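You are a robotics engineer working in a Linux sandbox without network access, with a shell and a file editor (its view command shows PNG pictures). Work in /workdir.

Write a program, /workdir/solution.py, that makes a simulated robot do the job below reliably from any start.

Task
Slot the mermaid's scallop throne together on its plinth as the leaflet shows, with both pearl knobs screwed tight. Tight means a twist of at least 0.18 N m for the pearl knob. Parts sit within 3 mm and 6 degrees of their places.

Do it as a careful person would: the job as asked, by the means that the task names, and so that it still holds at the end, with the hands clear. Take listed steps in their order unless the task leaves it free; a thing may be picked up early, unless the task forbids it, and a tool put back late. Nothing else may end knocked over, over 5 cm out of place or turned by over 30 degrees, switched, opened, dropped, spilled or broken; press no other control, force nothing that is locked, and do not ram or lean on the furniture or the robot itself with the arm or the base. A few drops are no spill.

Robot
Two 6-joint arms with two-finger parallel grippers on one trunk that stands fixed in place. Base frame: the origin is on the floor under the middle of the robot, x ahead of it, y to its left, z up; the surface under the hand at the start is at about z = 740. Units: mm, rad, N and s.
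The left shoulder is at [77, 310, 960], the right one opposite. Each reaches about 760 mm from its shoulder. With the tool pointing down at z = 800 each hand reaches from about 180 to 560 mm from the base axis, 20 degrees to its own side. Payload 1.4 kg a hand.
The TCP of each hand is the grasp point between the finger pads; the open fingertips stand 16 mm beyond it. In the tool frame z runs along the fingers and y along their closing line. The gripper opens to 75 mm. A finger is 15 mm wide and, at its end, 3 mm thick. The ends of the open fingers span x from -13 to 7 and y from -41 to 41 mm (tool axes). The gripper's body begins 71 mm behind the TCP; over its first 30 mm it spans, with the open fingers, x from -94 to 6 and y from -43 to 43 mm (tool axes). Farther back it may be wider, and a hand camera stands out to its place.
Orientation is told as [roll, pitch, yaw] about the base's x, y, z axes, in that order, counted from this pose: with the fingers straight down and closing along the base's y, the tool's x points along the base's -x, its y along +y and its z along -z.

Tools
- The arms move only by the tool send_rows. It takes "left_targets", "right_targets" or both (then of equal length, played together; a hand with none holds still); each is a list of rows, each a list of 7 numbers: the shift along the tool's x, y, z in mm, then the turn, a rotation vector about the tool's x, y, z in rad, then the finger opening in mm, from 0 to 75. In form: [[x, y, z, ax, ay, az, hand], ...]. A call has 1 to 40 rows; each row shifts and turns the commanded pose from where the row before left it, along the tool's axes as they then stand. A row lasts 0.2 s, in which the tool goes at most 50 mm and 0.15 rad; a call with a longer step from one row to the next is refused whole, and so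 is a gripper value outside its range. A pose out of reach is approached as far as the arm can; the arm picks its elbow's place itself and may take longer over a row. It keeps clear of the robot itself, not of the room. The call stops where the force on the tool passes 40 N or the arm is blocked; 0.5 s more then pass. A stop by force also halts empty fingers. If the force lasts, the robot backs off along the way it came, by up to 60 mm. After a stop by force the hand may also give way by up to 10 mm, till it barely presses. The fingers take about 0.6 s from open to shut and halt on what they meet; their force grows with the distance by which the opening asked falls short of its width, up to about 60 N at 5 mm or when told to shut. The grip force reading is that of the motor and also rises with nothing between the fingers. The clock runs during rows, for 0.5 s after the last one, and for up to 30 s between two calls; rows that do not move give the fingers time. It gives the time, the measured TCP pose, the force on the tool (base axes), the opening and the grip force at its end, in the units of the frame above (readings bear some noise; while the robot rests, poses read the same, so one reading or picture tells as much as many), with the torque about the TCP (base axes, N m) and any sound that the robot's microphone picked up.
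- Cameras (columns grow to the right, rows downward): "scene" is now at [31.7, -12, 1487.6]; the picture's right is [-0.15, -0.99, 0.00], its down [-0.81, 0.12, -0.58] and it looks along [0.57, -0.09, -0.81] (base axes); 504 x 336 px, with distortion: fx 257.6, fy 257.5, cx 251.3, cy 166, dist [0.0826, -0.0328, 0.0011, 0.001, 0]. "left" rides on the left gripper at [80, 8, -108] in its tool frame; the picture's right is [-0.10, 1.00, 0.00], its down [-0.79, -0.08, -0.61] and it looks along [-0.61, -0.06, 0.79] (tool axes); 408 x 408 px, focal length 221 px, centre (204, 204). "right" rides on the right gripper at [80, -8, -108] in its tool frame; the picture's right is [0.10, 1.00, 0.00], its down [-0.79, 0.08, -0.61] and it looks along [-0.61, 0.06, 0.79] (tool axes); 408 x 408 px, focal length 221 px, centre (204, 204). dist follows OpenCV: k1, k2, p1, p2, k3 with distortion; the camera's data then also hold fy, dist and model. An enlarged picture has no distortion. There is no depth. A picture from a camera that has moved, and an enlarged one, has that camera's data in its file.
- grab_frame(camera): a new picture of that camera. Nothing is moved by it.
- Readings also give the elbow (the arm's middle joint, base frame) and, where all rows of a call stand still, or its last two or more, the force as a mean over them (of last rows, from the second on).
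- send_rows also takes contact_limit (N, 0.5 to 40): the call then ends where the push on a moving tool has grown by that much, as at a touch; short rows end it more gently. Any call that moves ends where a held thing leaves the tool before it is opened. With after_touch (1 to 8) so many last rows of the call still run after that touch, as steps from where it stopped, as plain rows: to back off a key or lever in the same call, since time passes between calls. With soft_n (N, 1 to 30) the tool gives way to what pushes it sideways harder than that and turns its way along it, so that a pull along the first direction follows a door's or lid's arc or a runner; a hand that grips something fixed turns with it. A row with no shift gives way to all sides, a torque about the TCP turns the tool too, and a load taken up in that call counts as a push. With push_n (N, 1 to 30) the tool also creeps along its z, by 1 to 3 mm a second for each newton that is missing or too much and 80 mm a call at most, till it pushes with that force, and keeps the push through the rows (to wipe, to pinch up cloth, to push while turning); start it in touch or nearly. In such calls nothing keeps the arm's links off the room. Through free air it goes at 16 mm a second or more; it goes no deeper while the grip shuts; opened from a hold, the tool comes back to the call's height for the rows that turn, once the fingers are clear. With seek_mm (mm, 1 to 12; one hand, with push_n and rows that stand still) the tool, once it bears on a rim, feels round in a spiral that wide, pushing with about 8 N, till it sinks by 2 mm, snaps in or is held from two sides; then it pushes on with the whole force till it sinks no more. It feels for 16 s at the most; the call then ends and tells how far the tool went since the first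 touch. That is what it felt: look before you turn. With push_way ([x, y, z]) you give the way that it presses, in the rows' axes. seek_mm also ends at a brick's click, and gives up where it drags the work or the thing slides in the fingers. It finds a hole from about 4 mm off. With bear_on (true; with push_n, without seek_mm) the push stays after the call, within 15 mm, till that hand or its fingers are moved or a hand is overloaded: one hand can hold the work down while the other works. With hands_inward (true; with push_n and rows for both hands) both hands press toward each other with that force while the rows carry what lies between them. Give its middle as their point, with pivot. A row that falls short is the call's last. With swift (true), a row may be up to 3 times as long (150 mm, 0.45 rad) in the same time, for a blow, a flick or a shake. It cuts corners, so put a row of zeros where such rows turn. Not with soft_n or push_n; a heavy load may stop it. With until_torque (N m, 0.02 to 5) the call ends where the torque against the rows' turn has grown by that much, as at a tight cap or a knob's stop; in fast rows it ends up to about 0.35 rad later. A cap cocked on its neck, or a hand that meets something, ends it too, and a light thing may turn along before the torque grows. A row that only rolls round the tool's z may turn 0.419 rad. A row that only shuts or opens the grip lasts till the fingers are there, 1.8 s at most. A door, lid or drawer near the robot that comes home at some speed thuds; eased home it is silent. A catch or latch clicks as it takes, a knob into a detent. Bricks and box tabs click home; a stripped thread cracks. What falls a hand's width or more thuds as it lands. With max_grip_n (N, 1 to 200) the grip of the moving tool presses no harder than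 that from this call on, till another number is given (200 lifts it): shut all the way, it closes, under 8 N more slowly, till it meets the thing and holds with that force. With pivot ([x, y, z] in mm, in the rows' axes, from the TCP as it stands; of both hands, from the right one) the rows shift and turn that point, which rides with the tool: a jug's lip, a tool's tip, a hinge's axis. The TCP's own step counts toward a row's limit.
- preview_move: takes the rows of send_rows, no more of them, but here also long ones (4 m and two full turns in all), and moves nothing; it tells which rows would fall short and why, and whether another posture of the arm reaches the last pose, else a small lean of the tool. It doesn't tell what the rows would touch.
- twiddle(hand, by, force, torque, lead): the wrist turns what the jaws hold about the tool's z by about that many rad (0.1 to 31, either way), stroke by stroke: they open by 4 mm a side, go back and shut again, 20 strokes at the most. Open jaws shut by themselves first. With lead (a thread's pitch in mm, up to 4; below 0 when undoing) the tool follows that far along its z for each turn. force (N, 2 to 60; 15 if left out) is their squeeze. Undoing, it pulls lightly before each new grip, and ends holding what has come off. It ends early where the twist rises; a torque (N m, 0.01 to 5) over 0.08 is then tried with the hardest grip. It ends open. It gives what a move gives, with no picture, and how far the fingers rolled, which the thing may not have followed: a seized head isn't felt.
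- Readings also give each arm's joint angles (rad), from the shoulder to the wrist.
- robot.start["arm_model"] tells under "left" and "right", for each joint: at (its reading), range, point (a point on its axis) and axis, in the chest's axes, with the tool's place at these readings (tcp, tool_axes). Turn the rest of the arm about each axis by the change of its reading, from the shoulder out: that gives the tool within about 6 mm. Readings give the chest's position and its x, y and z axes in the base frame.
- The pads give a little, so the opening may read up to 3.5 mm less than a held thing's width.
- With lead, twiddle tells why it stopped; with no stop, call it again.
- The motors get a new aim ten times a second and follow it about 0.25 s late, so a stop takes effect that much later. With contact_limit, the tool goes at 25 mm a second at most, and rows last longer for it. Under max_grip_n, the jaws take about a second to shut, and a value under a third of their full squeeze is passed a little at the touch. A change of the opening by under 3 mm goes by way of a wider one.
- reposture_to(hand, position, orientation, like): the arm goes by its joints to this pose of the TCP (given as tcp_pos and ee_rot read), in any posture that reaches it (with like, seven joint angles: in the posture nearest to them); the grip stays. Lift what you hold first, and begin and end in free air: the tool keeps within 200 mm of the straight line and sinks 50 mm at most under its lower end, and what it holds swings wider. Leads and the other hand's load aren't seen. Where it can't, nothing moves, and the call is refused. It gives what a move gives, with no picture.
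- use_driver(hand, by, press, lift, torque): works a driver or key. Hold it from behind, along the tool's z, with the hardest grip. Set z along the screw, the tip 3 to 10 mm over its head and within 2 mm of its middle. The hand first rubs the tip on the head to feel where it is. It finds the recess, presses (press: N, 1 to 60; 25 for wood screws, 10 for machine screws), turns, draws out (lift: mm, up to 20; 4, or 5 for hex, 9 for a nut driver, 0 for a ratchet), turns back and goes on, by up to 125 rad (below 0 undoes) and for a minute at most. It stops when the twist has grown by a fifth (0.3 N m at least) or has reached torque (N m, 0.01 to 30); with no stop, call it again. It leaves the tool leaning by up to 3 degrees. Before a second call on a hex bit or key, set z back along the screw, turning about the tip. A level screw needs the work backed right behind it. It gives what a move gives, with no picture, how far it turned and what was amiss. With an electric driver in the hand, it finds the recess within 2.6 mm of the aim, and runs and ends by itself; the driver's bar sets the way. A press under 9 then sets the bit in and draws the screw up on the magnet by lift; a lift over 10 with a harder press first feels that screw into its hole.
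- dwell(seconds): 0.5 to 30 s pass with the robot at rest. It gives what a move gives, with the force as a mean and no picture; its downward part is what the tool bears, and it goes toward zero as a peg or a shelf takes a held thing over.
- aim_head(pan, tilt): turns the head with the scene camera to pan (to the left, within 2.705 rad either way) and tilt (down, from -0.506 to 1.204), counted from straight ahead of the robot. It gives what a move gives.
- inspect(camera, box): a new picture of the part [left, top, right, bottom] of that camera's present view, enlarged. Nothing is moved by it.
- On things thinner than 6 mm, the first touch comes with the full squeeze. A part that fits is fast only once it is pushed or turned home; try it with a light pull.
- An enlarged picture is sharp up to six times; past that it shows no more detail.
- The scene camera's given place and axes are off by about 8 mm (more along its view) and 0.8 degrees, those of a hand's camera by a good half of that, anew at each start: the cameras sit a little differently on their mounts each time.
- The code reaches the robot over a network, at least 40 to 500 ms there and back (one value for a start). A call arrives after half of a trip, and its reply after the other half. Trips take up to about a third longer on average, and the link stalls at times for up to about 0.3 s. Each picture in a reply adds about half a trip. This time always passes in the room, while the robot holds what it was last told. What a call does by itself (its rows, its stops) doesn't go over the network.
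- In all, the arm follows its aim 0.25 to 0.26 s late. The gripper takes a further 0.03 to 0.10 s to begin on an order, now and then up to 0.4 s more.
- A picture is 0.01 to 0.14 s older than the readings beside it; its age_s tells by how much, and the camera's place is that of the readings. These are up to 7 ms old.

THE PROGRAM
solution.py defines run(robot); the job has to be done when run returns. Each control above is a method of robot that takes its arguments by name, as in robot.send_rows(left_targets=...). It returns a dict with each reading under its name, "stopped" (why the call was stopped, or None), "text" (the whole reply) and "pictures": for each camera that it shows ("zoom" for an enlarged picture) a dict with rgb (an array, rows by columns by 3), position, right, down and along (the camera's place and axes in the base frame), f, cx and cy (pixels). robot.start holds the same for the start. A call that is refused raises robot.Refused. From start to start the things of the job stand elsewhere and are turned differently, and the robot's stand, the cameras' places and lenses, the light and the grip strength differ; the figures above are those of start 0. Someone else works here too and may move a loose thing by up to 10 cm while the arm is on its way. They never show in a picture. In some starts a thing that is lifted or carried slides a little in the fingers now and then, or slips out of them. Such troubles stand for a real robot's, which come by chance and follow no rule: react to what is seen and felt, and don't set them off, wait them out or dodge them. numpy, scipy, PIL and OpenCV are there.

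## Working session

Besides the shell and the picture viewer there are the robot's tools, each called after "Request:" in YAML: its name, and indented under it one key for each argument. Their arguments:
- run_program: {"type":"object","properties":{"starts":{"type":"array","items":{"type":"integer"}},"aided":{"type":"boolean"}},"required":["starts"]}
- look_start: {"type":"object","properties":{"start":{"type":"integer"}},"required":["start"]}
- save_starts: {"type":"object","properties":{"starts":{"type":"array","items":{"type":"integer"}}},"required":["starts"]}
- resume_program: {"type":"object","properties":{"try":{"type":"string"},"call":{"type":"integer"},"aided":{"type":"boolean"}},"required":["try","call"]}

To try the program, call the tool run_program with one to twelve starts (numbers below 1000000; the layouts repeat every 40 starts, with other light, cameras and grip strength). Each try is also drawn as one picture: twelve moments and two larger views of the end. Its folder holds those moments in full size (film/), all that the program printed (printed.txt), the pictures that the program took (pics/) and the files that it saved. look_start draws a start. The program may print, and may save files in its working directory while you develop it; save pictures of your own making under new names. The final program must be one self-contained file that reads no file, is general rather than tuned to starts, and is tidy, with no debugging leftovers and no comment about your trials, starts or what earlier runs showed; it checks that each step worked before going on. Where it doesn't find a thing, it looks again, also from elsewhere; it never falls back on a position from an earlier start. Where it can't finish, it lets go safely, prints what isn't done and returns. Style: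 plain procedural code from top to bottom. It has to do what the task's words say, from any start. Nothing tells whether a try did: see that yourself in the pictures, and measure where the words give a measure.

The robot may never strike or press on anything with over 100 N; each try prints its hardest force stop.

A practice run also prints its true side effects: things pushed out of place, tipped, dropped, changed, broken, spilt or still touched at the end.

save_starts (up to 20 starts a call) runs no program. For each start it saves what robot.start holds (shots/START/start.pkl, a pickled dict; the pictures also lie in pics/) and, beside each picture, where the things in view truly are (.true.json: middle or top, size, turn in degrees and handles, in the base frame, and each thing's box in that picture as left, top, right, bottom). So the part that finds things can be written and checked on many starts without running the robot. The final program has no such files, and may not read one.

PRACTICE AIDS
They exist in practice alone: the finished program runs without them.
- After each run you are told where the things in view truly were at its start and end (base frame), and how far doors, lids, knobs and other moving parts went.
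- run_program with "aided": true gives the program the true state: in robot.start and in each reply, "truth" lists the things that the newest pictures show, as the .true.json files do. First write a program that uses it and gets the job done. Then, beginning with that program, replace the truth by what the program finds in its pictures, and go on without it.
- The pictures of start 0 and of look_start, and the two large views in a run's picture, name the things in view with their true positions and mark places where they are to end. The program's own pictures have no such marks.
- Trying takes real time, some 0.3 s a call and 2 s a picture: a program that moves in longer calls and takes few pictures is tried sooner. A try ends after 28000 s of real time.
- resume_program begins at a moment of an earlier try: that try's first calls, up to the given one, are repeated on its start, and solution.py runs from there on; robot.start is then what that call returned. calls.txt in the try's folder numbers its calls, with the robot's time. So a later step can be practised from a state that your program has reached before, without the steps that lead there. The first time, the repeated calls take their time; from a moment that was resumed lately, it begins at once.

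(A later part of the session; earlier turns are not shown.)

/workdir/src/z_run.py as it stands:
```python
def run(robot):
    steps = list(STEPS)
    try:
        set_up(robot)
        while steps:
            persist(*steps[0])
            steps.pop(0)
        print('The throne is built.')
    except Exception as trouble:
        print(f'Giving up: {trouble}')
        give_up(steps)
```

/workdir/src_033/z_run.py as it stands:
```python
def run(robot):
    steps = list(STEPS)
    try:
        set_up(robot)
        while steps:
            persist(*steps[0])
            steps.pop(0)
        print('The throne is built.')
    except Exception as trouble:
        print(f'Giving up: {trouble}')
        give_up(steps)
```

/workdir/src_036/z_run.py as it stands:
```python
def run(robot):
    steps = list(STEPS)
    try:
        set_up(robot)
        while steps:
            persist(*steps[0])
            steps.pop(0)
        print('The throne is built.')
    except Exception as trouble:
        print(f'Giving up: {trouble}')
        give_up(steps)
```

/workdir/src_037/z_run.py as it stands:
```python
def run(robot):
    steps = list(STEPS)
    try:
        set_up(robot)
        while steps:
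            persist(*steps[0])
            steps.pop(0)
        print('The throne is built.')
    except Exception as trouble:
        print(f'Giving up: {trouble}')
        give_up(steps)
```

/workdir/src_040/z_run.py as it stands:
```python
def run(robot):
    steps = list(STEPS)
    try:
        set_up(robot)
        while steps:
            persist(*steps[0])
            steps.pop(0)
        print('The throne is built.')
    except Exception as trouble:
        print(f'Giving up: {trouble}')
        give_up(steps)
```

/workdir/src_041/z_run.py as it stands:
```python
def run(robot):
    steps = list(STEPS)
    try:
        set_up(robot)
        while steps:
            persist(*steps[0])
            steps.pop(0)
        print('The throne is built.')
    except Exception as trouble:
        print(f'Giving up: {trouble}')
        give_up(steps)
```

```bash
cd /workdir; ls; cat build.py; ls src; wc -l src/*; diff -r src src_041 | head -80
```

```text
__pycache__
_all.py
a1.txt
a2.txt
build.py
cpairs.pkl
cpu.txt
cq.pkl
cush.pkl
dbg.py
dev.py
dry.sh
e40.py
e41.py
e42.py
e43.py
e44.py
e45.py
e46.py
e50.py
e51.py
e52.py
e53.py
e54.py
e55.py
ed.py
exp.py
k1.txt
k2.txt
kin.py
ks
ks_old
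ksim.py
kv.py
lay.py
lg.sh
m1.py
m10.py
m11.py
m12.py
m13.py
m14.py
m15.py
m16.py
m17.py
m18.py
m19.py
m2.py
m20.py
m21.py
m22.py
m23.py
m24.py
m25.py
m26.py
m27.py
m28.py
m3.py
m4.py
m5.py
m6.py
m7.py
m8.py
m9.py
main1.py
main2.py
main3.py
main4.py
main5.py
meas.py
mont.py
ov.py
p1.txt
p2.txt
pics
runs
shots
solution.py
src
src_033
src_036
src_037
src_039
src_040
src_041
start0
t1.py
t10.py
t11.py
t12.py
t13.py
t14.py
t15.py
t16.py
t17.py
t18.py
t19.py
t2.py
t20.py
t21.py
t22.py
t23.py
t24.py
t25.py
t26.py
t27.py
t28.py
t29.py
t3.py
t30.py
t31.py
t32.py
t33.py
t34.py
t35.py
t36.py
t37.py
t38.py
t39.py
t4.py
t40.py
t41.py
t42.py
t43.py
t44.py
t45.py
t5.py
t6.py
t7.py
t8.py
t9.py
v
worlds.pkl
worlds2.pkl
x1.py
x2.py
"""build.py main.py : src/[a-y]*.py + main -> solution.py"""
import glob,sys
src=''.join(open(f).read() for f in sorted(glob.glob('/workdir/src/[a-y]_*.py')))
for f in sys.argv[1:]: src+='\n\n'+open(f).read()
open('/workdir/solution.py','w').write(src)
a_geometry.py
b_shapes.py
c_vision.py
d_arm.py
e_world.py
f_survey.py
g_motion.py
h_sight.py
i_plan.py
j_handle.py
k_fit.py
l_start.py
m_knob.py
n_job.py
z_run.py
    58 src/a_geometry.py
   142 src/b_shapes.py
   169 src/c_vision.py
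    72 src/d_arm.py
   174 src/e_world.py
   195 src/f_survey.py
   194 src/g_motion.py
   105 src/h_sight.py
   325 src/i_plan.py
   270 src/j_handle.py
   159 src/k_fit.py
   127 src/l_start.py
   116 src/m_knob.py
   170 src/n_job.py
    11 src/z_run.py
  2287 total
diff -r src/i_plan.py src_041/i_plan.py
24c24
< def pinches(x, y, z, tilts, yaws=(0, 180)):
---
> def pinches(x, y, z, tilts, yaws=(0, 180), leans=(0,)):
26c26,27
<     return [frame(x, y, z, pitch=tilt, yaw=yaw) @ DOWN @ frame(z=-PAD) for tilt in tilts for yaw in yaws]
---
>     return [frame(x, y, z, roll=lean) @ frame(pitch=tilt, yaw=yaw) @ DOWN @ frame(z=-PAD)
>             for lean, tilt, yaw in product(leans, tilts, yaws)]
40,41c41,42
< HANDLES = {'yellow 2': pinches(13, 0, 48, range(-30, 31, 15)), 'pink 1': pinches(0, 0, 52, range(-40, 41, 10)),
<            'rail 1': GRIPS['rail']}
---
> HANDLES = {'yellow 2': pinches(13, 0, 48, range(-30, 31, 15)), 'rail 1': GRIPS['rail'],
>            'pink 1': pinches(0, 0, 52, range(-40, 41, 10), leans=(0, -3.5, 3.5))}
diff -r src/j_handle.py src_041/j_handle.py
116,117c116
<     path_to gives so many poses of its way. Where no grip lasts to the end, the hand leans a little sideways or the
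<     board goes a part of that way.
---
>     path_to gives so many poses of its way; where no grip lasts to the end, the board goes a part of that way.
120,121c119
<     lengths = count, count // 2, count // 4 + 1
<     for steps, lean in (*product(lengths, (0, 3.5)), *product(lengths, (7,))):
---
>     for steps in (count, count // 2, count // 4 + 1):
123,124c121
<         leant = [grip_pose @ frame(roll=roll) for grip_pose in grips for roll in {-lean, lean}]
<         option = best_grip(handle, leant, [end], room=obstacles([handle]))
---
>         option = best_grip(handle, grips, [end], room=obstacles([handle]))
```

```bash
cd /workdir; cat > build.py <<'EOF'
"""build.py main.py : src/[a-y]*.py + main -> solution.py"""
import glob,sys
parts=[open(f).read().strip('\n') for f in sorted(glob.glob('/workdir/src/[a-y]_*.py'))]
parts+=[open(f).read().strip('\n') for f in sys.argv[1:]]
open('/workdir/solution.py','w').write('\n\n\n'.join(parts)+'\n')
EOF
python3 build.py src/z_run.py; wc solution.py; awk 'length>120' solution.py | wc -l; awk 'length>120 {print FILENAME": "FNR": "length}' solution.py | head -80; python3 -m pyflakes solution.py 2>&1 | head; python3 -m pycodestyle --max-line-length=130 solution.py 2>&1 | head
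```

```text
  2291  14340 108589 solution.py
39
solution.py: 159: 125
solution.py: 164: 129
solution.py: 187: 125
solution.py: 242: 121
solution.py: 334: 121
solution.py: 367: 121
solution.py: 549: 125
solution.py: 550: 121
solution.py: 638: 122
solution.py: 663: 127
solution.py: 665: 122
solution.py: 710: 129
solution.py: 1017: 121
solution.py: 1058: 126
solution.py: 1065: 124
solution.py: 1085: 124
solution.py: 1117: 127
solution.py: 1131: 128
solution.py: 1204: 131
solution.py: 1252: 121
solution.py: 1385: 127
solution.py: 1386: 132
solution.py: 1432: 137
solution.py: 1435: 124
solution.py: 1449: 126
solution.py: 1577: 129
solution.py: 1592: 129
solution.py: 1675: 133
solution.py: 1690: 129
solution.py: 1716: 123
solution.py: 1723: 121
solution.py: 1858: 122
solution.py: 1959: 121
solution.py: 2060: 121
solution.py: 2200: 124
solution.py: 2233: 129
solution.py: 2237: 123
solution.py: 2238: 122
solution.py: 2239: 128
python3.13: No module named pyflakes
python3.13: No module named pycodestyle
```

```bash
cd /workdir; sed -n 1,420p solution.py
```

```text
"""Builds the scallop throne: panels, rails, seat, knobs, ribs and cushion, in the leaflet's order."""
from functools import lru_cache
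from itertools import chain, islice, product

import cv2
import numpy as np
from numpy.lib.stride_tricks import sliding_window_view
from scipy.spatial import ConvexHull
from scipy.spatial.transform import Rotation


# ---------------------------------------------------------------- poses (4 x 4, mm)

def frame(x=0., y=0., z=0., roll=0., pitch=0., yaw=0.):
    """The pose at a place, turned by degrees about x, then y, then z."""
    a, b, c = np.radians((roll, pitch, yaw))
    sa, ca, sb, cb, sc, cc = np.sin(a), np.cos(a), np.sin(b), np.cos(b), np.sin(c), np.cos(c)
    return np.array([[cc * cb, cc * sb * sa - sc * ca, cc * sb * ca + sc * sa, x],
                     [sc * cb, sc * sb * sa + cc * ca, sc * sb * ca - cc * sa, y],
                     [-sb, cb * sa, cb * ca, z],
                     [0, 0, 0, 1]])


def inv(pose):
    back = np.eye(4)
    back[:3, :3] = pose[:3, :3].T
    back[:3, 3] = -pose[:3, 3] @ pose[:3, :3]
    return back


def from_step(step):
    """The pose for a shift and a rotation vector."""
    pose = frame(*step[:3])
    pose[:3, :3] = Rotation.from_rotvec(step[3:]).as_matrix()
    return pose


def to_step(pose):
    return np.r_[pose[:3, 3], Rotation.from_matrix(pose[:3, :3]).as_rotvec()]


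def carry(pose, points):
    return np.asarray(points, float) @ pose[:3, :3].T + pose[:3, 3]


def heading(pose):
    return np.degrees(np.arctan2(pose[1, 0], pose[0, 0]))


def gap(a, b):
    """The distance (mm) and the angle (degrees) between two poses."""
    step = to_step(inv(a) @ b)
    return np.linalg.norm(step[:3]), np.degrees(np.linalg.norm(step[3:]))


def wrap(degrees):
    return (degrees + 180) % 360 - 180


# ---------------------------------------------------------------- shapes of the things
# A shape holds convex solids, which block sight and motion, and points along its edges. An edge point is a row of
# place, direction, the normals of its two faces and its kind.

CREASE, RIM, OUTLINE = 0, 1, 2


def edge(a, b, first, second, kind=CREASE, step=4., least=1):
    a, b = np.array(a, float), np.array(b, float)
    length = np.linalg.norm(b - a)
    count = max(least, round(length / step))
    along = (np.arange(count) + 1.5) / (count + 2)
    return np.c_[a + along[:, None] * (b - a), np.tile(np.r_[(b - a) / length, first, second, kind], (count, 1))]


def ring(x, y, radius, sides=16):
    return [(x + radius * np.cos(a), y + radius * np.sin(a)) for a in np.arange(sides) * 2 * np.pi / sides]


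def oblong(x, y, length, width):
    return [(x + i * length / 2, y + j * width / 2) for i, j in ((-1, -1), (1, -1), (1, 1), (-1, 1))]


def layers(outline, *heights):
    return np.array([(x, y, z) for z in heights for x, y in outline], float)


def rim(outline, z, least=4):
    """The edges round a hole, which is darker than the face that it is in."""
    points = layers(outline, z)
    return np.vstack([edge(a, b, (0, 0, 1), (0, 0, 1), RIM, 4., least) for a, b in zip(points, np.roll(points, -1, 0))])


def prism(outline, low, high, step=4., least=1):
    """The edges of an anticlockwise outline raised from low to high."""
    points = layers(outline, 0)
    sides = np.roll(points, -1, 0) - points
    normals = np.cross(sides, (0, 0, 1)) / np.linalg.norm(sides, axis=1)[:, None]
    rows = []
    for point, side, normal, before in zip(points, sides, normals, np.roll(normals, 1, 0)):
        for z, face in ((low, -1), (high, 1)):
            rows.append(edge(point + (0, 0, z), point + side + (0, 0, z), (0, 0, face), normal, CREASE, step))
        rows.append(edge(point + (0, 0, low), point + (0, 0, high), before, normal,
                         CREASE if before @ normal < .8 else OUTLINE, step, least))
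    return np.vstack(rows)


def rounded(points, step=3.):
    """The edges of a smooth convex solid, which show only where they are its outline."""
    hull = ConvexHull(points)
    normals = hull.equations[:, :3]
    return np.vstack([edge(*hull.points[np.intersect1d(hull.simplices[i], hull.simplices[j])], normals[i], normals[j],
                           OUTLINE, step)
                      for i, near in enumerate(hull.neighbors) for j in near
                      if i < j and normals[i] @ normals[j] < .9999])


def bounds(solid):
    """The planes of a convex solid's faces and of the box round it."""
    box = np.vstack([np.c_[np.eye(3), -solid.max(0)], np.c_[-np.eye(3), solid.min(0)]])
    return np.unique(np.vstack([ConvexHull(solid).equations, box]).round(5), axis=0)


def shape(edges, solids):
    return dict(edges=np.vstack(edges), solids=solids, planes=[bounds(solid) for solid in solids])


def moved_edges(pose, edges):
    turned = (edges[:, 3:12].reshape(-1, 3) @ pose[:3, :3].T).reshape(-1, 9)
    return np.c_[carry(pose, edges[:, :3]), turned, edges[:, 12]]


def moved_planes(pose, planes):
    return planes @ inv(pose)


def plate(outline, pieces, step=6.):
    """A 6 mm plate that stands in its x-z plane."""
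    upright = frame(roll=90)
    return shape([moved_edges(upright, prism(outline, -3, 3, step, 5))],
                 [carry(upright, layers(piece, -3, 3)) for piece in pieces])


def notched_plate(length, height, notch, top):
    """A plate with two notches, 15 mm deep, in its top or bottom; its origin is the middle of its foot."""
    stops = (length / 2, notch + 3.4, notch - 3.4, 3.4 - notch, -3.4 - notch, -length / 2)
    levels = (0, 0, 15, 15, 0, 0, 15, 15, 0, 0)
    outline = [(-length / 2, 0), (length / 2, 0)] + [(x, height - z) for x, z in zip(np.repeat(stops, 2)[1:-1], levels)]
    pieces = [oblong(0, height / 2 - 7.5, length, height - 15)]
    pieces += [oblong((a + b) / 2, height / 2, a - b, height) for a, b in zip(stops[::2], stops[1::2])]
    if top:
        return plate(outline, pieces)
    return plate([(-x, height - z) for x, z in outline], [[(-x, height - z) for x, z in piece] for piece in pieces])


def rib_plate(x, z, half, cap, lean):
    """A rib that leans to +x, given by its head; its origin is the middle of its shoulder."""
    head = carry(frame(x, z, yaw=-lean), [(half * np.cos(a), cap * np.sin(a), 0) for a in np.linspace(0, np.pi, 9)])
    blade = [(9.35, 0), *head[:, :2], (-9.35, 0)]
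    return plate([(-6, 0), (-6, -TENON), (6, -TENON), (6, 0)] + blade, [blade, oblong(0, -TENON / 2 + 1, 12, TENON + 2)], 3.)


def board(length, width, height, holes):
    outline = oblong(0, 0, length, width)
    return [prism(outline, 0, height, 6.)] + [rim(hole, height, 16 // len(hole)) for hole in holes], [layers(outline, 0, height)]


TABLE = 740.
TENON = 16.
POSTS = ((-68, -35), (68, -35))
POST_TOP = 97.
HEADS = dict(purple=(32.9, 39.9, 10.4, 12.7, 42), orange=(35.7, 64.1, 14.7, 13.2, 28),
             yellow=(23.9, 84.6, 18.8, 13.5, 15), pink=(0, 93.2, 20.6, 13.9, 0))
ROWS = (-63, -21, 21, 63)
KNOB_PROFILE = ((8.5, 0), (12.85, 4), (13.8, 9), (13.8, 14), (13.1, 17.5), (11.3, 21), (5.5, 24))
CUSHION_PROFILE = ((.75, 0), (.95, 3.4), (1, 9), (.95, 15.2))


def make_shapes():
    shapes = {colour: rib_plate(*head) for colour, head in HEADS.items()}
    shapes['panel'] = notched_plate(90, 70, 28, True)
    shapes['rail'] = notched_plate(116, 30, 45, False)
    edges, solids = board(190, 150, 20, [oblong(x, 0, 6.8, 90.8) for x in (-45, 45)])
    shapes['plinth'] = shape(edges + [prism(ring(*post, 2.9), 20, POST_TOP - 1) for post in POSTS],
                             solids + [layers(ring(*post, 2.9, 8), 20, POST_TOP) for post in POSTS])
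    edges, solids = board(170, 110, 7, [ring(*post, 3.7) for post in POSTS])
    comb = oblong(0, 40, 156, 22)
    shapes['seat'] = shape(edges + [prism(comb, 7, 23, 6.)] + [rim(oblong(21 * k, 40, 12.8, 6.8), 23) for k in range(-3, 4)],
                           solids + [layers(comb, 6, 23)])
    shapes['rib rack'] = shape(*board(200, 160, 22, [oblong(x, y, 12.8, 7.1) for x in (-75, 25) for y in ROWS]))
    shapes['plate rack'] = shape(*board(140, 160, 16, [oblong(0, y, 122, 7.2) for y in ROWS]))
    barrel = np.vstack([layers(ring(0, 0, radius, 20), z) for radius, z in KNOB_PROFILE])
    shapes['knob'] = shape([rounded(barrel)], [barrel[::2]])
    outline = np.array([np.sign(point) * np.abs(point) ** .5 * (43, 27.9) for point in ring(0, 0, 1, 32)])
    barrel = np.vstack([layers(outline * scale, z) for scale, z in CUSHION_PROFILE])
    shapes['cushion'] = shape([rounded(barrel), rim(ring(0, 0, 4)[::-1], 17, 1)], [barrel[::2]])
    return shapes


SHAPES = make_shapes()


# ---------------------------------------------------------------- matching shapes to pictures
# A view is a picture with its camera's pose and lens. Blockers are the planes of solids that may hide an edge.

def make_view(rgb, pose, focal, cx, cy):
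    image = cv2.GaussianBlur(rgb.astype(np.float32), (0, 0), .7)
    gain = 130 / max(40., float(np.percentile(image, 75)))
    return dict(image=image * gain, gain=gain, pose=pose, focal=focal, centre=np.array([cx, cy]) - .5)


def project(view, points):
    local = carry(inv(view['pose']), points)
    return local[:, :2] / np.maximum(local[:, 2:], 1.) * view['focal'] + view['centre'], local


def hidden(points, eye, blockers):
    """Tells for each point whether a solid lies between it and the eye."""
    blockers = [planes for planes in blockers if (planes @ np.r_[eye, 1]).max() > 0]
    if not blockers or not len(points):
        return np.zeros(len(points), bool)
    planes, starts = np.vstack(blockers), np.cumsum([0] + [len(planes) for planes in blockers[:-1]])
    height = points @ planes[:, :3].T + planes[:, 3] + .4
    rise = (eye - points) @ planes[:, :3].T
    cross = -height / np.where(abs(rise) < 1e-9, 1e-9, rise)
    enter = np.maximum.reduceat(np.where(rise < 0, cross, 0), starts, 1)
    leave = np.minimum.reduceat(np.where(rise >= 0, cross, 1), starts, 1)
    return (enter.clip(0) < leave.clip(None, 1)).any(1)


def seen_edges(view, form, pose, blockers):
    """The edge points of a shape at a pose that the view can show."""
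    eye = carry(inv(pose), view['pose'][:3, 3])
    edges = form['edges']
    sight = eye - edges[:, :3]
    first, second = (sight * edges[:, 6:9]).sum(1) > 0, (sight * edges[:, 9:12]).sum(1) > 0
    edges = edges[np.where(edges[:, 12] == OUTLINE, first ^ second, first | second)]
    edges = edges[~hidden(edges[:, :3], eye, form['planes'])]
    return edges[~hidden(carry(pose, edges[:, :3]), view['pose'][:3, 3], blockers)]


def edge_pixels(view, edges, pose):
    """Each edge point's pixel, its normal in the picture, its place before the camera, and whether it's in the frame."""
    pixels, local = project(view, carry(pose, edges[:, :3]))
    along = project(view, carry(pose, edges[:, :3] + .01 * edges[:, 3:6]))[0] - pixels
    normals = along[:, ::-1] * (1, -1) / (np.linalg.norm(along, axis=1)[:, None] + 1e-12)
    inside = (pixels > 3).all(1) & (pixels < np.array(view['image'].shape[1::-1]) - 4).all(1) & (local[:, 2] > 20)
    return pixels, normals, local, inside


def edge_offsets(view, pixels, normals, kinds, reach):
    """How far along each normal the picture has a step of colour; infinite where it has none."""
    steps = np.arange(-reach - 1.5, reach + 1.51, .5)
    profile = 0
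    for aside in (-1.5, 0, 1.5):
        at = (pixels + aside * normals[:, ::-1] * (1, -1))[:, None] + steps[:, None] * normals[:, None]
        profile = profile + cv2.remap(view['image'], at.astype(np.float32), None, cv2.INTER_LINEAR,
                                      borderMode=cv2.BORDER_REPLICATE) / 3
    change = profile[:, 2:] - profile[:, :-2]
    strength = np.where((kinds == RIM)[:, None] & (change.sum(2) > 0), 0, np.linalg.norm(change, axis=2))
    before, middle, after, steps = strength[:, :-2], strength[:, 1:-1], strength[:, 2:], steps[2:-2]
    merit = np.where((middle >= before) & (middle >= after) & (middle > 3),
                     np.sqrt(middle) * np.exp(-(steps / reach) ** 2), 0)
    best = np.arange(len(pixels)), merit.argmax(1)
    before, middle, after = before[best], middle[best], after[best]
    offsets = steps[best[1]] + .25 * (before - after) / np.minimum(before - 2 * middle + after, -1e-6)
    return np.where(merit[best] > 0, offsets, np.inf)


def refine(views, edge_sets, pose, guess, spread, reaches=(4, 3, 2, 2, 1.5)):
    """Draws a pose onto the edges in the views, within spread (mm and degrees, own axes) of the guess.

    Returns the pose, the share of its edge points that each view bears out, and its remaining spread.
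    """
    stiffness = 1 / (np.array(spread, float) * np.r_[1, 1, 1, np.radians((1, 1, 1))] + 1e-6) ** 2
    for reach in reaches:
        slopes, misses, scales, shares = [np.zeros((0, 6))], [[]], [[]], []
        for view, edges in zip(views, edge_sets):
            pixels, normals, local, inside = edge_pixels(view, edges, pose)
            if inside.sum() < 3:
                shares.append(0.)
                continue
            edges, pixels, normals, local = edges[inside], pixels[inside], normals[inside], local[inside]
            grain = max(1., view['focal'] / 600) ** .5
            miss = edge_offsets(view, pixels, normals, edges[:, 12], reach * grain)
            shares.append(np.exp(-(miss / grain) ** 2).mean())
            slope = np.c_[normals, -(normals * local[:, :2]).sum(1) / local[:, 2]] * (view['focal'] / local[:, 2:])
            slope = slope @ view['pose'][:3, :3].T @ pose[:3, :3]
            found = np.isfinite(miss)
            slopes.append(np.c_[slope, np.cross(edges[:, :3], slope)][found])
            misses.append(miss[found])
            scales.append(np.full(found.sum(), reach * grain / 4))
        slopes, misses, scales = np.vstack(slopes), np.concatenate(misses), np.concatenate(scales)
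        drift, step = to_step(inv(guess) @ pose), np.zeros(6)
        for widen in (3, 2, 1, 1):
            weights = .25 / (scales ** 2 + ((misses - slopes @ step) / widen) ** 2)
            normal = slopes.T @ (slopes * weights[:, None]) + np.diag(stiffness)
            step = np.linalg.solve(normal, slopes.T @ (weights * misses) - stiffness * drift)
        pose = pose @ from_step(step)
    return pose, np.array(shares), np.sqrt(np.diag(np.linalg.inv(normal))) * np.r_[1, 1, 1, np.degrees((1, 1, 1))]


def direction_maps(view, blur):
    """For twelve directions, how clearly each pixel lies near an edge that faces that way."""
    if blur in view:
        return view[blur]
    image = cv2.GaussianBlur(view['image'], (0, 0), .7)
    gx, gy = cv2.Sobel(image, -1, 1, 0) / 8, cv2.Sobel(image, -1, 0, 1) / 8
    xx, xy, yy = (gx * gx).sum(2), (gx * gy).sum(2), (gy * gy).sum(2)
    size = np.sqrt(xx + yy)
    maps = np.array([((xx * np.cos(a) ** 2 + xy * np.sin(2 * a) + yy * np.sin(a) ** 2) / (size ** 2 + 1e-6)) ** 6
                     * size / (size + 4) for a in np.arange(12) * np.pi / 12], np.float32)
    view[blur] = np.array([cv2.GaussianBlur(layer, (0, 0), blur) for layer in maps - maps.mean(0)])
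    return view[blur]


def sweep(view, trials, reach, stride, count):
    """Slides each trial (edge points, pose) over the picture by up to reach pixels; returns the best poses."""
    half = int(np.ceil(reach / stride))
    margin = 2 * half * stride
    maps = np.pad(direction_maps(view, max(1., .7 * stride)), ((0, 0), (margin, margin), (margin, margin)))
    windows = sliding_window_view(maps, (margin + 1, margin + 1), (1, 2))[..., ::stride, ::stride]
    peaks = []
    for edges, pose in trials:
        edges = edges[::len(edges) // 300 + 1]
        pixels, normals, local, _ = edge_pixels(view, edges, pose)
        corners = np.round(pixels).astype(int) + half * stride
        near = (corners >= 0).all(1) & (corners < windows.shape[2:0:-1]).all(1)
        if near.sum() < 5:
            continue
        ways = np.round(np.arctan2(normals[near, 1], normals[near, 0]) * 12 / np.pi).astype(int) % 12
        votes = windows[ways, corners[near, 1], corners[near, 0]].sum(0) / len(edges)
        rows, columns = np.nonzero(votes == cv2.dilate(votes, np.ones((5, 5))))
        for k in np.argsort(-votes[rows, columns])[:count]:
            shift = np.array([columns[k] - half, rows[k] - half, 0]) * stride * np.median(local[near, 2]) / view['focal']
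            peaks.append((votes[rows[k], columns[k]], frame(*view['pose'][:3, :3] @ shift) @ pose))
    best = []
    for _, pose in sorted(peaks, key=lambda peak: -peak[0]):
        if len(best) < count and all(np.any(np.array(gap(pose, other)) > (3, 3)) for other in best):
            best.append(pose)
    return best


def locate(views, form, guess, spread, blockers, reach=0., turns=(0,), depths=(0,), hints=()):
    """The pose of a shape near a guess, as refine gives it; the first view is searched reach mm round."""
    edge_sets = [seen_edges(view, form, guess, blocking) for view, blocking in zip(views, blockers)]
    starts = [guess, *hints]
    if reach and len(edge_sets[0]):
        view = views[0]
        middle = carry(guess, edge_sets[0][:, :3].mean(0))
        sight = middle - view['pose'][:3, 3]
        distance = np.linalg.norm(sight)
        sight /= distance
        trials = [(edge_sets[0], frame(*middle) @ from_step(np.r_[sight * depth, sight * np.radians(turn)])
                   @ frame(*-middle) @ guess) for turn in turns for depth in depths]
        pixels = reach * view['focal'] / distance
        starts += sweep(view, trials, pixels, int(pixels // 25) + 1, 4)
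    fits = [refine(views, edge_sets, start, guess, spread) for start in starts]
    counts, usual = [len(edges) for edges in edge_sets], (np.array(spread) + .3) * np.r_[1, 1, 1, np.radians((1, 1, 1))]
    return max(fits, key=lambda fit: fit[1] @ counts - ((to_step(inv(guess) @ fit[0]) / usual) ** 2).sum() / 6)


def support(view, edges, poses):
    """How well the view bears out the edge points at each of many poses that differ little."""
    _, normals, _, inside = edge_pixels(view, edges, poses[len(poses) // 2])
    ways = np.round(np.arctan2(normals[inside, 1], normals[inside, 0]) * 12 / np.pi).astype(int) % 12
    local = (inv(view['pose']) @ poses)[:, :3] @ np.c_[edges[inside, :3], np.ones(inside.sum())].T
    x, y = np.round(local[:, :2] / local[:, 2:] * view['focal'] + view['centre'][:, None]).astype(int).transpose(1, 0, 2)
    maps = direction_maps(view, 1.5)
    return maps[ways, y.clip(0, maps.shape[1] - 1), x.clip(0, maps.shape[2] - 1)].sum(1)


# ---------------------------------------------------------------- the arms' joints

SIDES = dict(left=-1, right=1)
LOWEST = np.array([-2.583, -1.536, .035, -1.536, .035, -2.059])
HIGHEST = np.array([3.019, 2.059, 3.054, 1.536, 3.107, 2.059])
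STIFFNESS = np.array([80, 80, 80, 10, 10, 10])
UPPER_ARM, FOREARM = 264., np.hypot(245, 60)
FLANGE = frame(166.3, 0, -44, pitch=90)
DOWN = frame(pitch=180)


def shoulder(hand):
    return np.array([60., -300 * SIDES[hand], 960])


def links(hand, joints):
    """The poses of the six links and of the tool."""
    side, (a, b, c, d, e, f) = SIDES[hand], np.degrees(joints)
    poses = [frame(*shoulder(hand), yaw=side * a)]
    for step in (frame(20, pitch=b), frame(z=UPPER_ARM, pitch=c - 90), frame(245, 0, 60, pitch=d),
                 frame(74, yaw=side * (90 - e)), frame(roll=side * f), FLANGE):
        poses.append(poses[-1] @ step)
    return poses


def solve(hand, poses):
    """The joint angles for one or many poses of the tool, and how many mm the arm could still stretch."""
    side, wrist = SIDES[hand], poses @ inv(FLANGE)
    x, y, z = np.moveaxis(wrist[..., :3, 3] - shoulder(hand), -1, 0)
    pan = np.arctan2(y, x)
    ahead = np.cos(pan)[..., None] * wrist[..., 0, :3] + np.sin(pan)[..., None] * wrist[..., 1, :3]
    aside = np.cos(pan)[..., None] * wrist[..., 1, :3] - np.sin(pan)[..., None] * wrist[..., 0, :3]
    pitch = np.arctan2(-wrist[..., 2, 0], ahead[..., 0])
    up = np.sin(pitch)[..., None] * ahead + np.cos(pitch)[..., None] * wrist[..., 2, :3]
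    out, rise = np.hypot(x, y) - 20 - 74 * np.cos(pitch), z + 74 * np.sin(pitch)
    span = np.hypot(out, rise)
    bend = np.arccos(np.clip((span ** 2 - UPPER_ARM ** 2 - FOREARM ** 2) / (2 * UPPER_ARM * FOREARM), -1, 1))
    upper = np.arctan2(out, rise) - np.arctan2(FOREARM * np.sin(bend), UPPER_ARM + FOREARM * np.cos(bend))
    elbow = bend + np.arctan2(60, 245)
    joints = np.stack([side * pan, upper, elbow, pitch - upper - elbow + np.pi / 2,
                       np.pi / 2 - side * np.arcsin(aside[..., 0].clip(-1, 1)),
                       side * np.arctan2(up[..., 1], up[..., 2])], -1)
    return joints, UPPER_ARM + FOREARM - span


def leeway(hand, poses):
    """How far the poses are from the end of the arm's reach, in mm; a degree at a joint's limit counts 2 mm."""
    joints, slack = solve(hand, poses)
    return np.minimum(slack, 2 * np.degrees(np.minimum(joints - LOWEST, HIGHEST - joints).min(-1)))
```

```bash
cd /workdir; awk 'length>125 {print FILENAME":"FNR": "$0}' src/*.py; cat src/z_run.py; cat src/n_job.py
```

```text
src/b_shapes.py:106:     return [prism(outline, 0, height, 6.)] + [rim(hole, height, 16 // len(hole)) for hole in holes], [layers(outline, 0, height)]
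src/f_survey.py:46:         into, out_of = ([[f, 0, c[0]], [0, f, c[1]], [0, 0, 1]] for f, c in ((focal, centre), (view['focal'], view['centre'])))
src/f_survey.py:93:     plain = cv2.morphologyEx((plain & (light > np.median(light[beside]) - .6)).astype(np.uint8), cv2.MORPH_OPEN, np.ones((5, 5)))
src/h_sight.py:52:     firm = dict(form, edges=form['edges'][carry(tool, form['edges'][:, :3])[:, 2] < TABLE + FIRM_UP_TO.get(names[0], np.inf)])
src/i_plan.py:6: RIBS = (('purple 1', 3), ('purple 2', -3), ('orange 1', 2), ('orange 2', -2), ('yellow 1', 1), ('yellow 2', -1), ('pink 1', 0))
src/i_plan.py:20:           **{name: [frame(21 * k, 40, 103, yaw=yaw) for yaw, fits in ((0, k >= 0), (180, k <= 0)) if fits] for name, k in RIBS},
src/i_plan.py:93:     return np.max([np.min([reach(hand, np.array(poses)[:, None] @ step @ np.array(grips)) for step in way], 0) for way in ways], 0)
src/i_plan.py:274:     racks, _, rack_costs = choices('rib rack', [frame(x - near, y + left, TABLE, yaw=yaw + turn) for near in range(15, 196, 15)
src/i_plan.py:275:                                                 for left in range(-150, 76, 15) for turn in range(-24, 37, 12)], fixed + ['plinth'])
src/i_plan.py:321:     goals = [frame(x, y) @ place('plate rack') @ frame(yaw=turn) for x, y, turn in product((-24, -36), (-12, 0, 12), range(-20, 21, 10))]
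src/j_handle.py:13:     roomy = [wide for wide in (32, 26) if wide > open_for(name) and clearance(claw(wide), place(name) @ grip_pose, room) > 10]
src/j_handle.py:141:         aims += line((aims or [ARMS[hand]['aim']])[-1], pressing(hand, nudged(as_read(hand, tool), sag), force, tool[:3, 3]), 20)
src/j_handle.py:156:     fits = [locate([view], whole(name), start @ frame(yaw=turn), ON_TABLE, hiding, 45, (-3, 0, 3)) for turn in range(-27, 28, 9)]
src/j_handle.py:239:     in_the_way = any(apart(name, start, board, pose) < min(apart(name, start, board, place(board)) - 4, 14) for board, pose in swept)
src/j_handle.py:254:                   ([first, move] for first in moves(start, 0 if may_stay else 40) for move in moves(first[2], 12) if good(move)),
src/n_job.py:125:         if not remeasure(name, [view], (1,) * 6) or (np.linalg.norm(miss_of(name, THINGS[name]['goal']), axis=1) > (3, 6)).any():
src/n_job.py:131:          (check_seat,), (lay_ready, 'cushion'), *[(fit, name) for name in later(KNOBS[-1])], (centre_cushion,), (check_throne,)]
def run(robot):
    steps = list(STEPS)
    try:
        set_up(robot)
        while steps:
            persist(*steps[0])
            steps.pop(0)
        print('The throne is built.')
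    except Exception as trouble:
        print(f'Giving up: {trouble}')
        give_up(steps)


# ---------------------------------------------------------------- the job

def lay_cushion(hand, goal):
    """Lays the cushion on the seat, front edge first."""
    name, leant = 'cushion', goal @ leaning('cushion', goal)
    travel_over(hand, place('plinth') @ leant @ inv(THINGS[name]['pose']), 45)
    for rise in (22, 9):
        bring(hand, name, frame(z=rise) @ place('plinth') @ leant)
        gauge(hand, name, goal)
    for rise in (5, 3.5):
        bring(hand, name, frame(z=rise) @ place('plinth') @ leant)
    settle(hand, frame(z=2) @ place('plinth') @ leant @ inv(THINGS[name]['pose']), 1.)
    sag = lag(hand)
    bring(hand, name, frame(z=-2) @ place(name), 3, (0, 0, -1.5), sag=sag)
    let_go(hand, name, 'plinth', sag)
    try:
        measure_place(hand, name, goal)
    except Trouble:
        put(name, flat(place(name)), None)
        raise


def centre_cushion():
    """Where the cushion lies off its place, shuts the fingers lightly on it and slides it over, watching it go."""
    name, goal = 'cushion', THINGS['cushion']['goal']
    grips = frame(z=10) @ frame(roll=12 * goal[1, 1]) @ frame(z=-7.5) @ np.array(GRIPS[name])
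    options = [(ease(hand, [place(name)], [pose])[0, 0] - gap(tool_pose(hand), place(name) @ pose)[0] / 20, hand, pose)
               for hand in SIDES for pose in grips]
    _, hand, grip_pose = max(options, key=lambda option: option[0])
    for limit in (1.8, 2., 2.2, 2.4):
        if (np.linalg.norm(miss_of(name, goal), axis=1) < (limit, 4)).all():
            return
        approach(hand, name, grip_pose, 62)
        grip(hand, 0, 6)
        for _ in range(7):
            measure_place(hand, name, goal)
            miss = between(place(name), place('plinth') @ goal) * (1, 1, 0, 0, 0, 1)
            if np.hypot(*miss[:2]) < 1.1 and abs(miss[5]) < .04:
                break
            shift(hand, .6 * miss)
        draw_off(hand, 62)
        measure_place(hand, name, goal)
    check_place(hand, name, goal)


def fit(name):
    """Takes a part from where it is and fits it."""
    if kind_of(name) in FAR_GRIPS and THINGS[name]['on'] is None:
        lay_ready(name)
    elif THINGS[name]['on'] == 'rib rack':
        (return_rack if name == 'pink 1' else ready_rack)(name)
    hand = THINGS[name]['on']
    if hand not in SIDES:
        option = final_grip(name, place(name), place('plinth'), obstacles([name]))
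        if not option:
            raise Trouble(f'no hand can fit the {name}')
        _, hand, grip_pose, target = option
        THINGS[name]['goal'] = min(places_of(name), key=lambda pose: gap(place('plinth') @ pose, target)[1])
        take(hand, name, grip_pose)
    goal = THINGS[name]['goal']
    if name in KNOBS:
        set_on(hand, name)
    elif name == 'cushion':
        lay_cushion(hand, goal)
    else:
        let_go(hand, name, 'plinth', insert(hand, name, goal, press_home))
        check_place(hand, name, goal)


def arrange():
    """Draws the racks and the plinth to where the arms can work at them, and clears their ways first."""
    draw_rack('plate rack', nearer_plate_rack(), 'rail 1')
    plinth, rack = plan_places()
    for name in (*KNOBS, 'cushion'):
        stow(name, plinth, rack)
    draw_rack('rib rack', rack, 'yellow 2')
    for slack in (18, 8):
        draw_plinth(plinth, slack)
        if lies_well('seat', place('seat'), place('plinth'), obstacles(PLACES)):
            return


def lay_ready(name):
    stow(name, place('plinth'), place('rib rack'))


def ready_rack(name):
    """Draws the rib rack to a better place, if this rib can't well be fitted from where it stands."""
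    if rib_merit(name, place('rib rack')) < -8 * ROBOT['attempt']:
        goals = [frame(x, y) @ place('rib rack') @ frame(yaw=turn) for x in range(-100, 61, 20) for y in range(-80, 101, 20)
                 for turn in (-24, -12, 0, 12, 24)]
        goal, bend = rack_move([rib for rib, _ in RIBS[:-1] if THINGS[rib]['on'] == 'rib rack'], goals, return_costs)
        draw_rack('rib rack', goal, 'yellow 2', bend=bend)


def return_rack(name):
    """Draws the rib rack back to about where it stood, by its last rib."""
    for least in (8, 0, -8, -16):
        if ((gap(ROBOT['rack home'], place('rib rack')) < AT_HOME).all()
                and rib_merit(name, place('rib rack')) > least - 12 * ROBOT['attempt']):
            return
        goal, bend = rack_move([name], homes(), home_costs)
        slack = np.clip(AT_HOME - gap(ROBOT['rack home'], goal), (6, 4), (12, 8))
        draw_rack('rib rack', goal, name, slack, bend)
    raise Trouble('the rib rack is not back in its place')


def check_seat():
    """Measures where the tightening has left the plinth and the seat."""
    for hand in SIDES:
        park(hand)
    find_board('plinth')
    check_place(None, 'seat', PLACES['seat'][0])


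def check_throne():
    """Takes the hands away and makes sure that the parts on the seat are still in their places."""
    for hand in SIDES:
        park(hand)
    find_board('plinth')
    view = head_view(surround('plinth', 10))
    for name in later(KNOBS[-1]):
        if not remeasure(name, [view], (1,) * 6) or (np.linalg.norm(miss_of(name, THINGS[name]['goal']), axis=1) > (3, 6)).any():
            print(f'The {name} may be out of its place.')


STEPS = [(arrange,), (lay_ready, 'cushion'), *[(fit, name) for name in ('panel 1', 'panel 2', 'rail 1', 'rail 2', 'seat')],
         *[(step, name) for name in KNOBS for step in (fit, run_down)], *[(tighten, name) for name in (KNOBS[1], *KNOBS)],
         (check_seat,), (lay_ready, 'cushion'), *[(fit, name) for name in later(KNOBS[-1])], (centre_cushion,), (check_throne,)]


def persist(step, *names):
    """Does a step; where it goes wrong, looks at the table again and has another go."""
    for attempt in range(8):
        ROBOT['attempt'] = attempt
        try:
            if attempt:
                look_again()
            return step(*names)
        except Exception as trouble:
            print(f'Trouble: {trouble}')
    raise Trouble('the attempts are used up')


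def free_spot(hand, name):
    """The nearest clear place on the table where a hand can set down what it holds."""
    held = THINGS[name]['pose']
    foot = -np.vstack(form_of(name)['solids'])[:, 2].min()
    spots = np.array([frame(x, y, TABLE + foot, yaw=yaw) for x in range(260, 600, 30) for y in range(-450, 420, 30)
                      for yaw in range(0, 360, 30)])
    gaps = np.min([apart(name, spots, thing, place(thing)) for thing in on_table()], 0)
    spare = reach(hand, frame(z=35) @ spots @ inv(held))
    merit = gaps.clip(None, 50) + spare.clip(None, 30) - 999 * (beyond_table(name, spots) > -40)
    return spots[(merit - .02 * np.linalg.norm((spots - place(name))[:, :3, 3], axis=1)).argmax()]


def give_up(steps):
    """Sets down what the hands hold, takes them away, and tells which steps are left."""
    for hand in ARMS:
        try:
            back_off(hand)
            for name in family(hand)[1:]:
                THINGS[name]['spot'] = free_spot(hand, name)
                set_down(hand, name)
            park(hand)
        except Exception as trouble:
            print(f'Trouble: {trouble}')
    print('Not done: ' + ', '.join(' '.join([step.__name__.replace('_', ' '), *names]) for step, *names in steps))
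```

```bash
cd /workdir; cp solution.py /tmp/before.py; awk 'length>120 {print FILENAME":"FNR": "$0}' src/*.py
```

```text
src/b_shapes.py:101:     return plate([(-6, 0), (-6, -TENON), (6, -TENON), (6, 0)] + blade, [blade, oblong(0, -TENON / 2 + 1, 12, TENON + 2)], 3.)
src/b_shapes.py:106:     return [prism(outline, 0, height, 6.)] + [rim(hole, height, 16 // len(hole)) for hole in holes], [layers(outline, 0, height)]
src/b_shapes.py:129:     shapes['seat'] = shape(edges + [prism(comb, 7, 23, 6.)] + [rim(oblong(21 * k, 40, 12.8, 6.8), 23) for k in range(-3, 4)],
src/c_vision.py:42:     """Each edge point's pixel, its normal in the picture, its place before the camera, and whether it's in the frame."""
src/c_vision.py:134:             shift = np.array([columns[k] - half, rows[k] - half, 0]) * stride * np.median(local[near, 2]) / view['focal']
src/c_vision.py:167:     x, y = np.round(local[:, :2] / local[:, 2:] * view['focal'] + view['centre'][:, None]).astype(int).transpose(1, 0, 2)
src/e_world.py:107:                np.vstack([block(-31, 7, 0, 8.5, -12, -12), block(-72, 7, 1, 24, -49, -49), block(-95, 7, 2, 25, -66, -66)])])
src/e_world.py:108: PALM = wire([block(-95, 7, -47, 47, -105, -65), block(-85, -3, -40, 40, -250, -105), block(-10, 75, -14, 14, -135, -112),
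src/f_survey.py:21:     pixels = project(dict(pose=pose, focal=lens['f'], centre=np.array([lens['cx'], lens['cy']])), points)[0].clip(0, size)
src/f_survey.py:46:         into, out_of = ([[f, 0, c[0]], [0, f, c[1]], [0, 0, 1]] for f, c in ((focal, centre), (view['focal'], view['centre'])))
src/f_survey.py:48:         cv2.warpPerspective(view['image'] / view['gain'], warp, MAP_SIZE, image, cv2.INTER_LINEAR, cv2.BORDER_TRANSPARENT)
src/f_survey.py:93:     plain = cv2.morphologyEx((plain & (light > np.median(light[beside]) - .6)).astype(np.uint8), cv2.MORPH_OPEN, np.ones((5, 5)))
src/h_sight.py:11: LEANS = {'rib rack': list(product((-3.5, 0, 3.5), (-4, 0, 4))), 'plate rack': list(product((-9, -6, -3, 3, 6, 9), (0,)))}
src/h_sight.py:52:     firm = dict(form, edges=form['edges'][carry(tool, form['edges'][:, :3])[:, 2] < TABLE + FIRM_UP_TO.get(names[0], np.inf)])
src/h_sight.py:59:             pose, shares, spread = refine([view], [edges], found, tool, DRIFT if known else FREE, (4, 3, 2, 2, 2, 1.5, 1.5))
src/h_sight.py:79:     pose, shares, _ = locate(views, form_of(name), place(name), spread, [blockers([name])] * len(views), reach, hints=hints)
src/i_plan.py:6: RIBS = (('purple 1', 3), ('purple 2', -3), ('orange 1', 2), ('orange 2', -2), ('yellow 1', 1), ('yellow 2', -1), ('pink 1', 0))
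src/i_plan.py:20:           **{name: [frame(21 * k, 40, 103, yaw=yaw) for yaw, fits in ((0, k >= 0), (180, k <= 0)) if fits] for name, k in RIBS},
src/i_plan.py:93:     return np.max([np.min([reach(hand, np.array(poses)[:, None] @ step @ np.array(grips)) for step in way], 0) for way in ways], 0)
src/i_plan.py:141:     return np.c_[hull.points[hull.vertices], np.zeros(len(hull.vertices)), np.ones(len(hull.vertices))].T, hull.equations
src/i_plan.py:274:     racks, _, rack_costs = choices('rib rack', [frame(x - near, y + left, TABLE, yaw=yaw + turn) for near in range(15, 196, 15)
src/i_plan.py:275:                                                 for left in range(-150, 76, 15) for turn in range(-24, 37, 12)], fixed + ['plinth'])
src/i_plan.py:321:     goals = [frame(x, y) @ place('plate rack') @ frame(yaw=turn) for x, y, turn in product((-24, -36), (-12, 0, 12), range(-20, 21, 10))]
src/i_plan.py:324:     easy = [merit_of(best_grip('panel 2', GRIPS['panel'], [pose], pose, room)) for pose in goals @ IN_PLATE_RACK['panel 2']]
src/j_handle.py:13:     roomy = [wide for wide in (32, 26) if wide > open_for(name) and clearance(claw(wide), place(name) @ grip_pose, room) > 10]
src/j_handle.py:141:         aims += line((aims or [ARMS[hand]['aim']])[-1], pressing(hand, nudged(as_read(hand, tool), sag), force, tool[:3, 3]), 20)
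src/j_handle.py:156:     fits = [locate([view], whole(name), start @ frame(yaw=turn), ON_TABLE, hiding, 45, (-3, 0, 3)) for turn in range(-27, 28, 9)]
src/j_handle.py:239:     in_the_way = any(apart(name, start, board, pose) < min(apart(name, start, board, place(board)) - 4, 14) for board, pose in swept)
src/j_handle.py:254:                   ([first, move] for first in moves(start, 0 if may_stay else 40) for move in moves(first[2], 12) if good(move)),
src/k_fit.py:10:     box = block(*np.c_[np.minimum(solids.min(0) - 15, (-70, -55, 0)), np.maximum(solids.max(0) + 10, (70, 55, 0))].ravel())
src/k_fit.py:17:         pose, shares, _ = locate([from_head], form_of(name), place(name), (2, 2, 1.5, .7, .7, .7), [blockers([name])], 8)
src/k_fit.py:152:     if not (remeasure(name, views, (9, 9, .5, .5, .5, 6), 12) if name == 'cushion' else remeasure(name, views, (2,) * 6)):
src/l_start.py:94:         ARMS[hand] = dict(aim=read_pose(hand), opening=75, sightings=[], mount=camera_mount(hand, picture), lens=picture)
src/m_knob.py:68:     """Brings the handier hand round a knob on its post; returns it, the middle of its stroke and half of that stroke."""
src/n_job.py:92:         goals = [frame(x, y) @ place('rib rack') @ frame(yaw=turn) for x in range(-100, 61, 20) for y in range(-80, 101, 20)
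src/n_job.py:125:         if not remeasure(name, [view], (1,) * 6) or (np.linalg.norm(miss_of(name, THINGS[name]['goal']), axis=1) > (3, 6)).any():
src/n_job.py:129: STEPS = [(arrange,), (lay_ready, 'cushion'), *[(fit, name) for name in ('panel 1', 'panel 2', 'rail 1', 'rail 2', 'seat')],
src/n_job.py:130:          *[(step, name) for name in KNOBS for step in (fit, run_down)], *[(tighten, name) for name in (KNOBS[1], *KNOBS)],
src/n_job.py:131:          (check_seat,), (lay_ready, 'cushion'), *[(fit, name) for name in later(KNOBS[-1])], (centre_cushion,), (check_throne,)]
```

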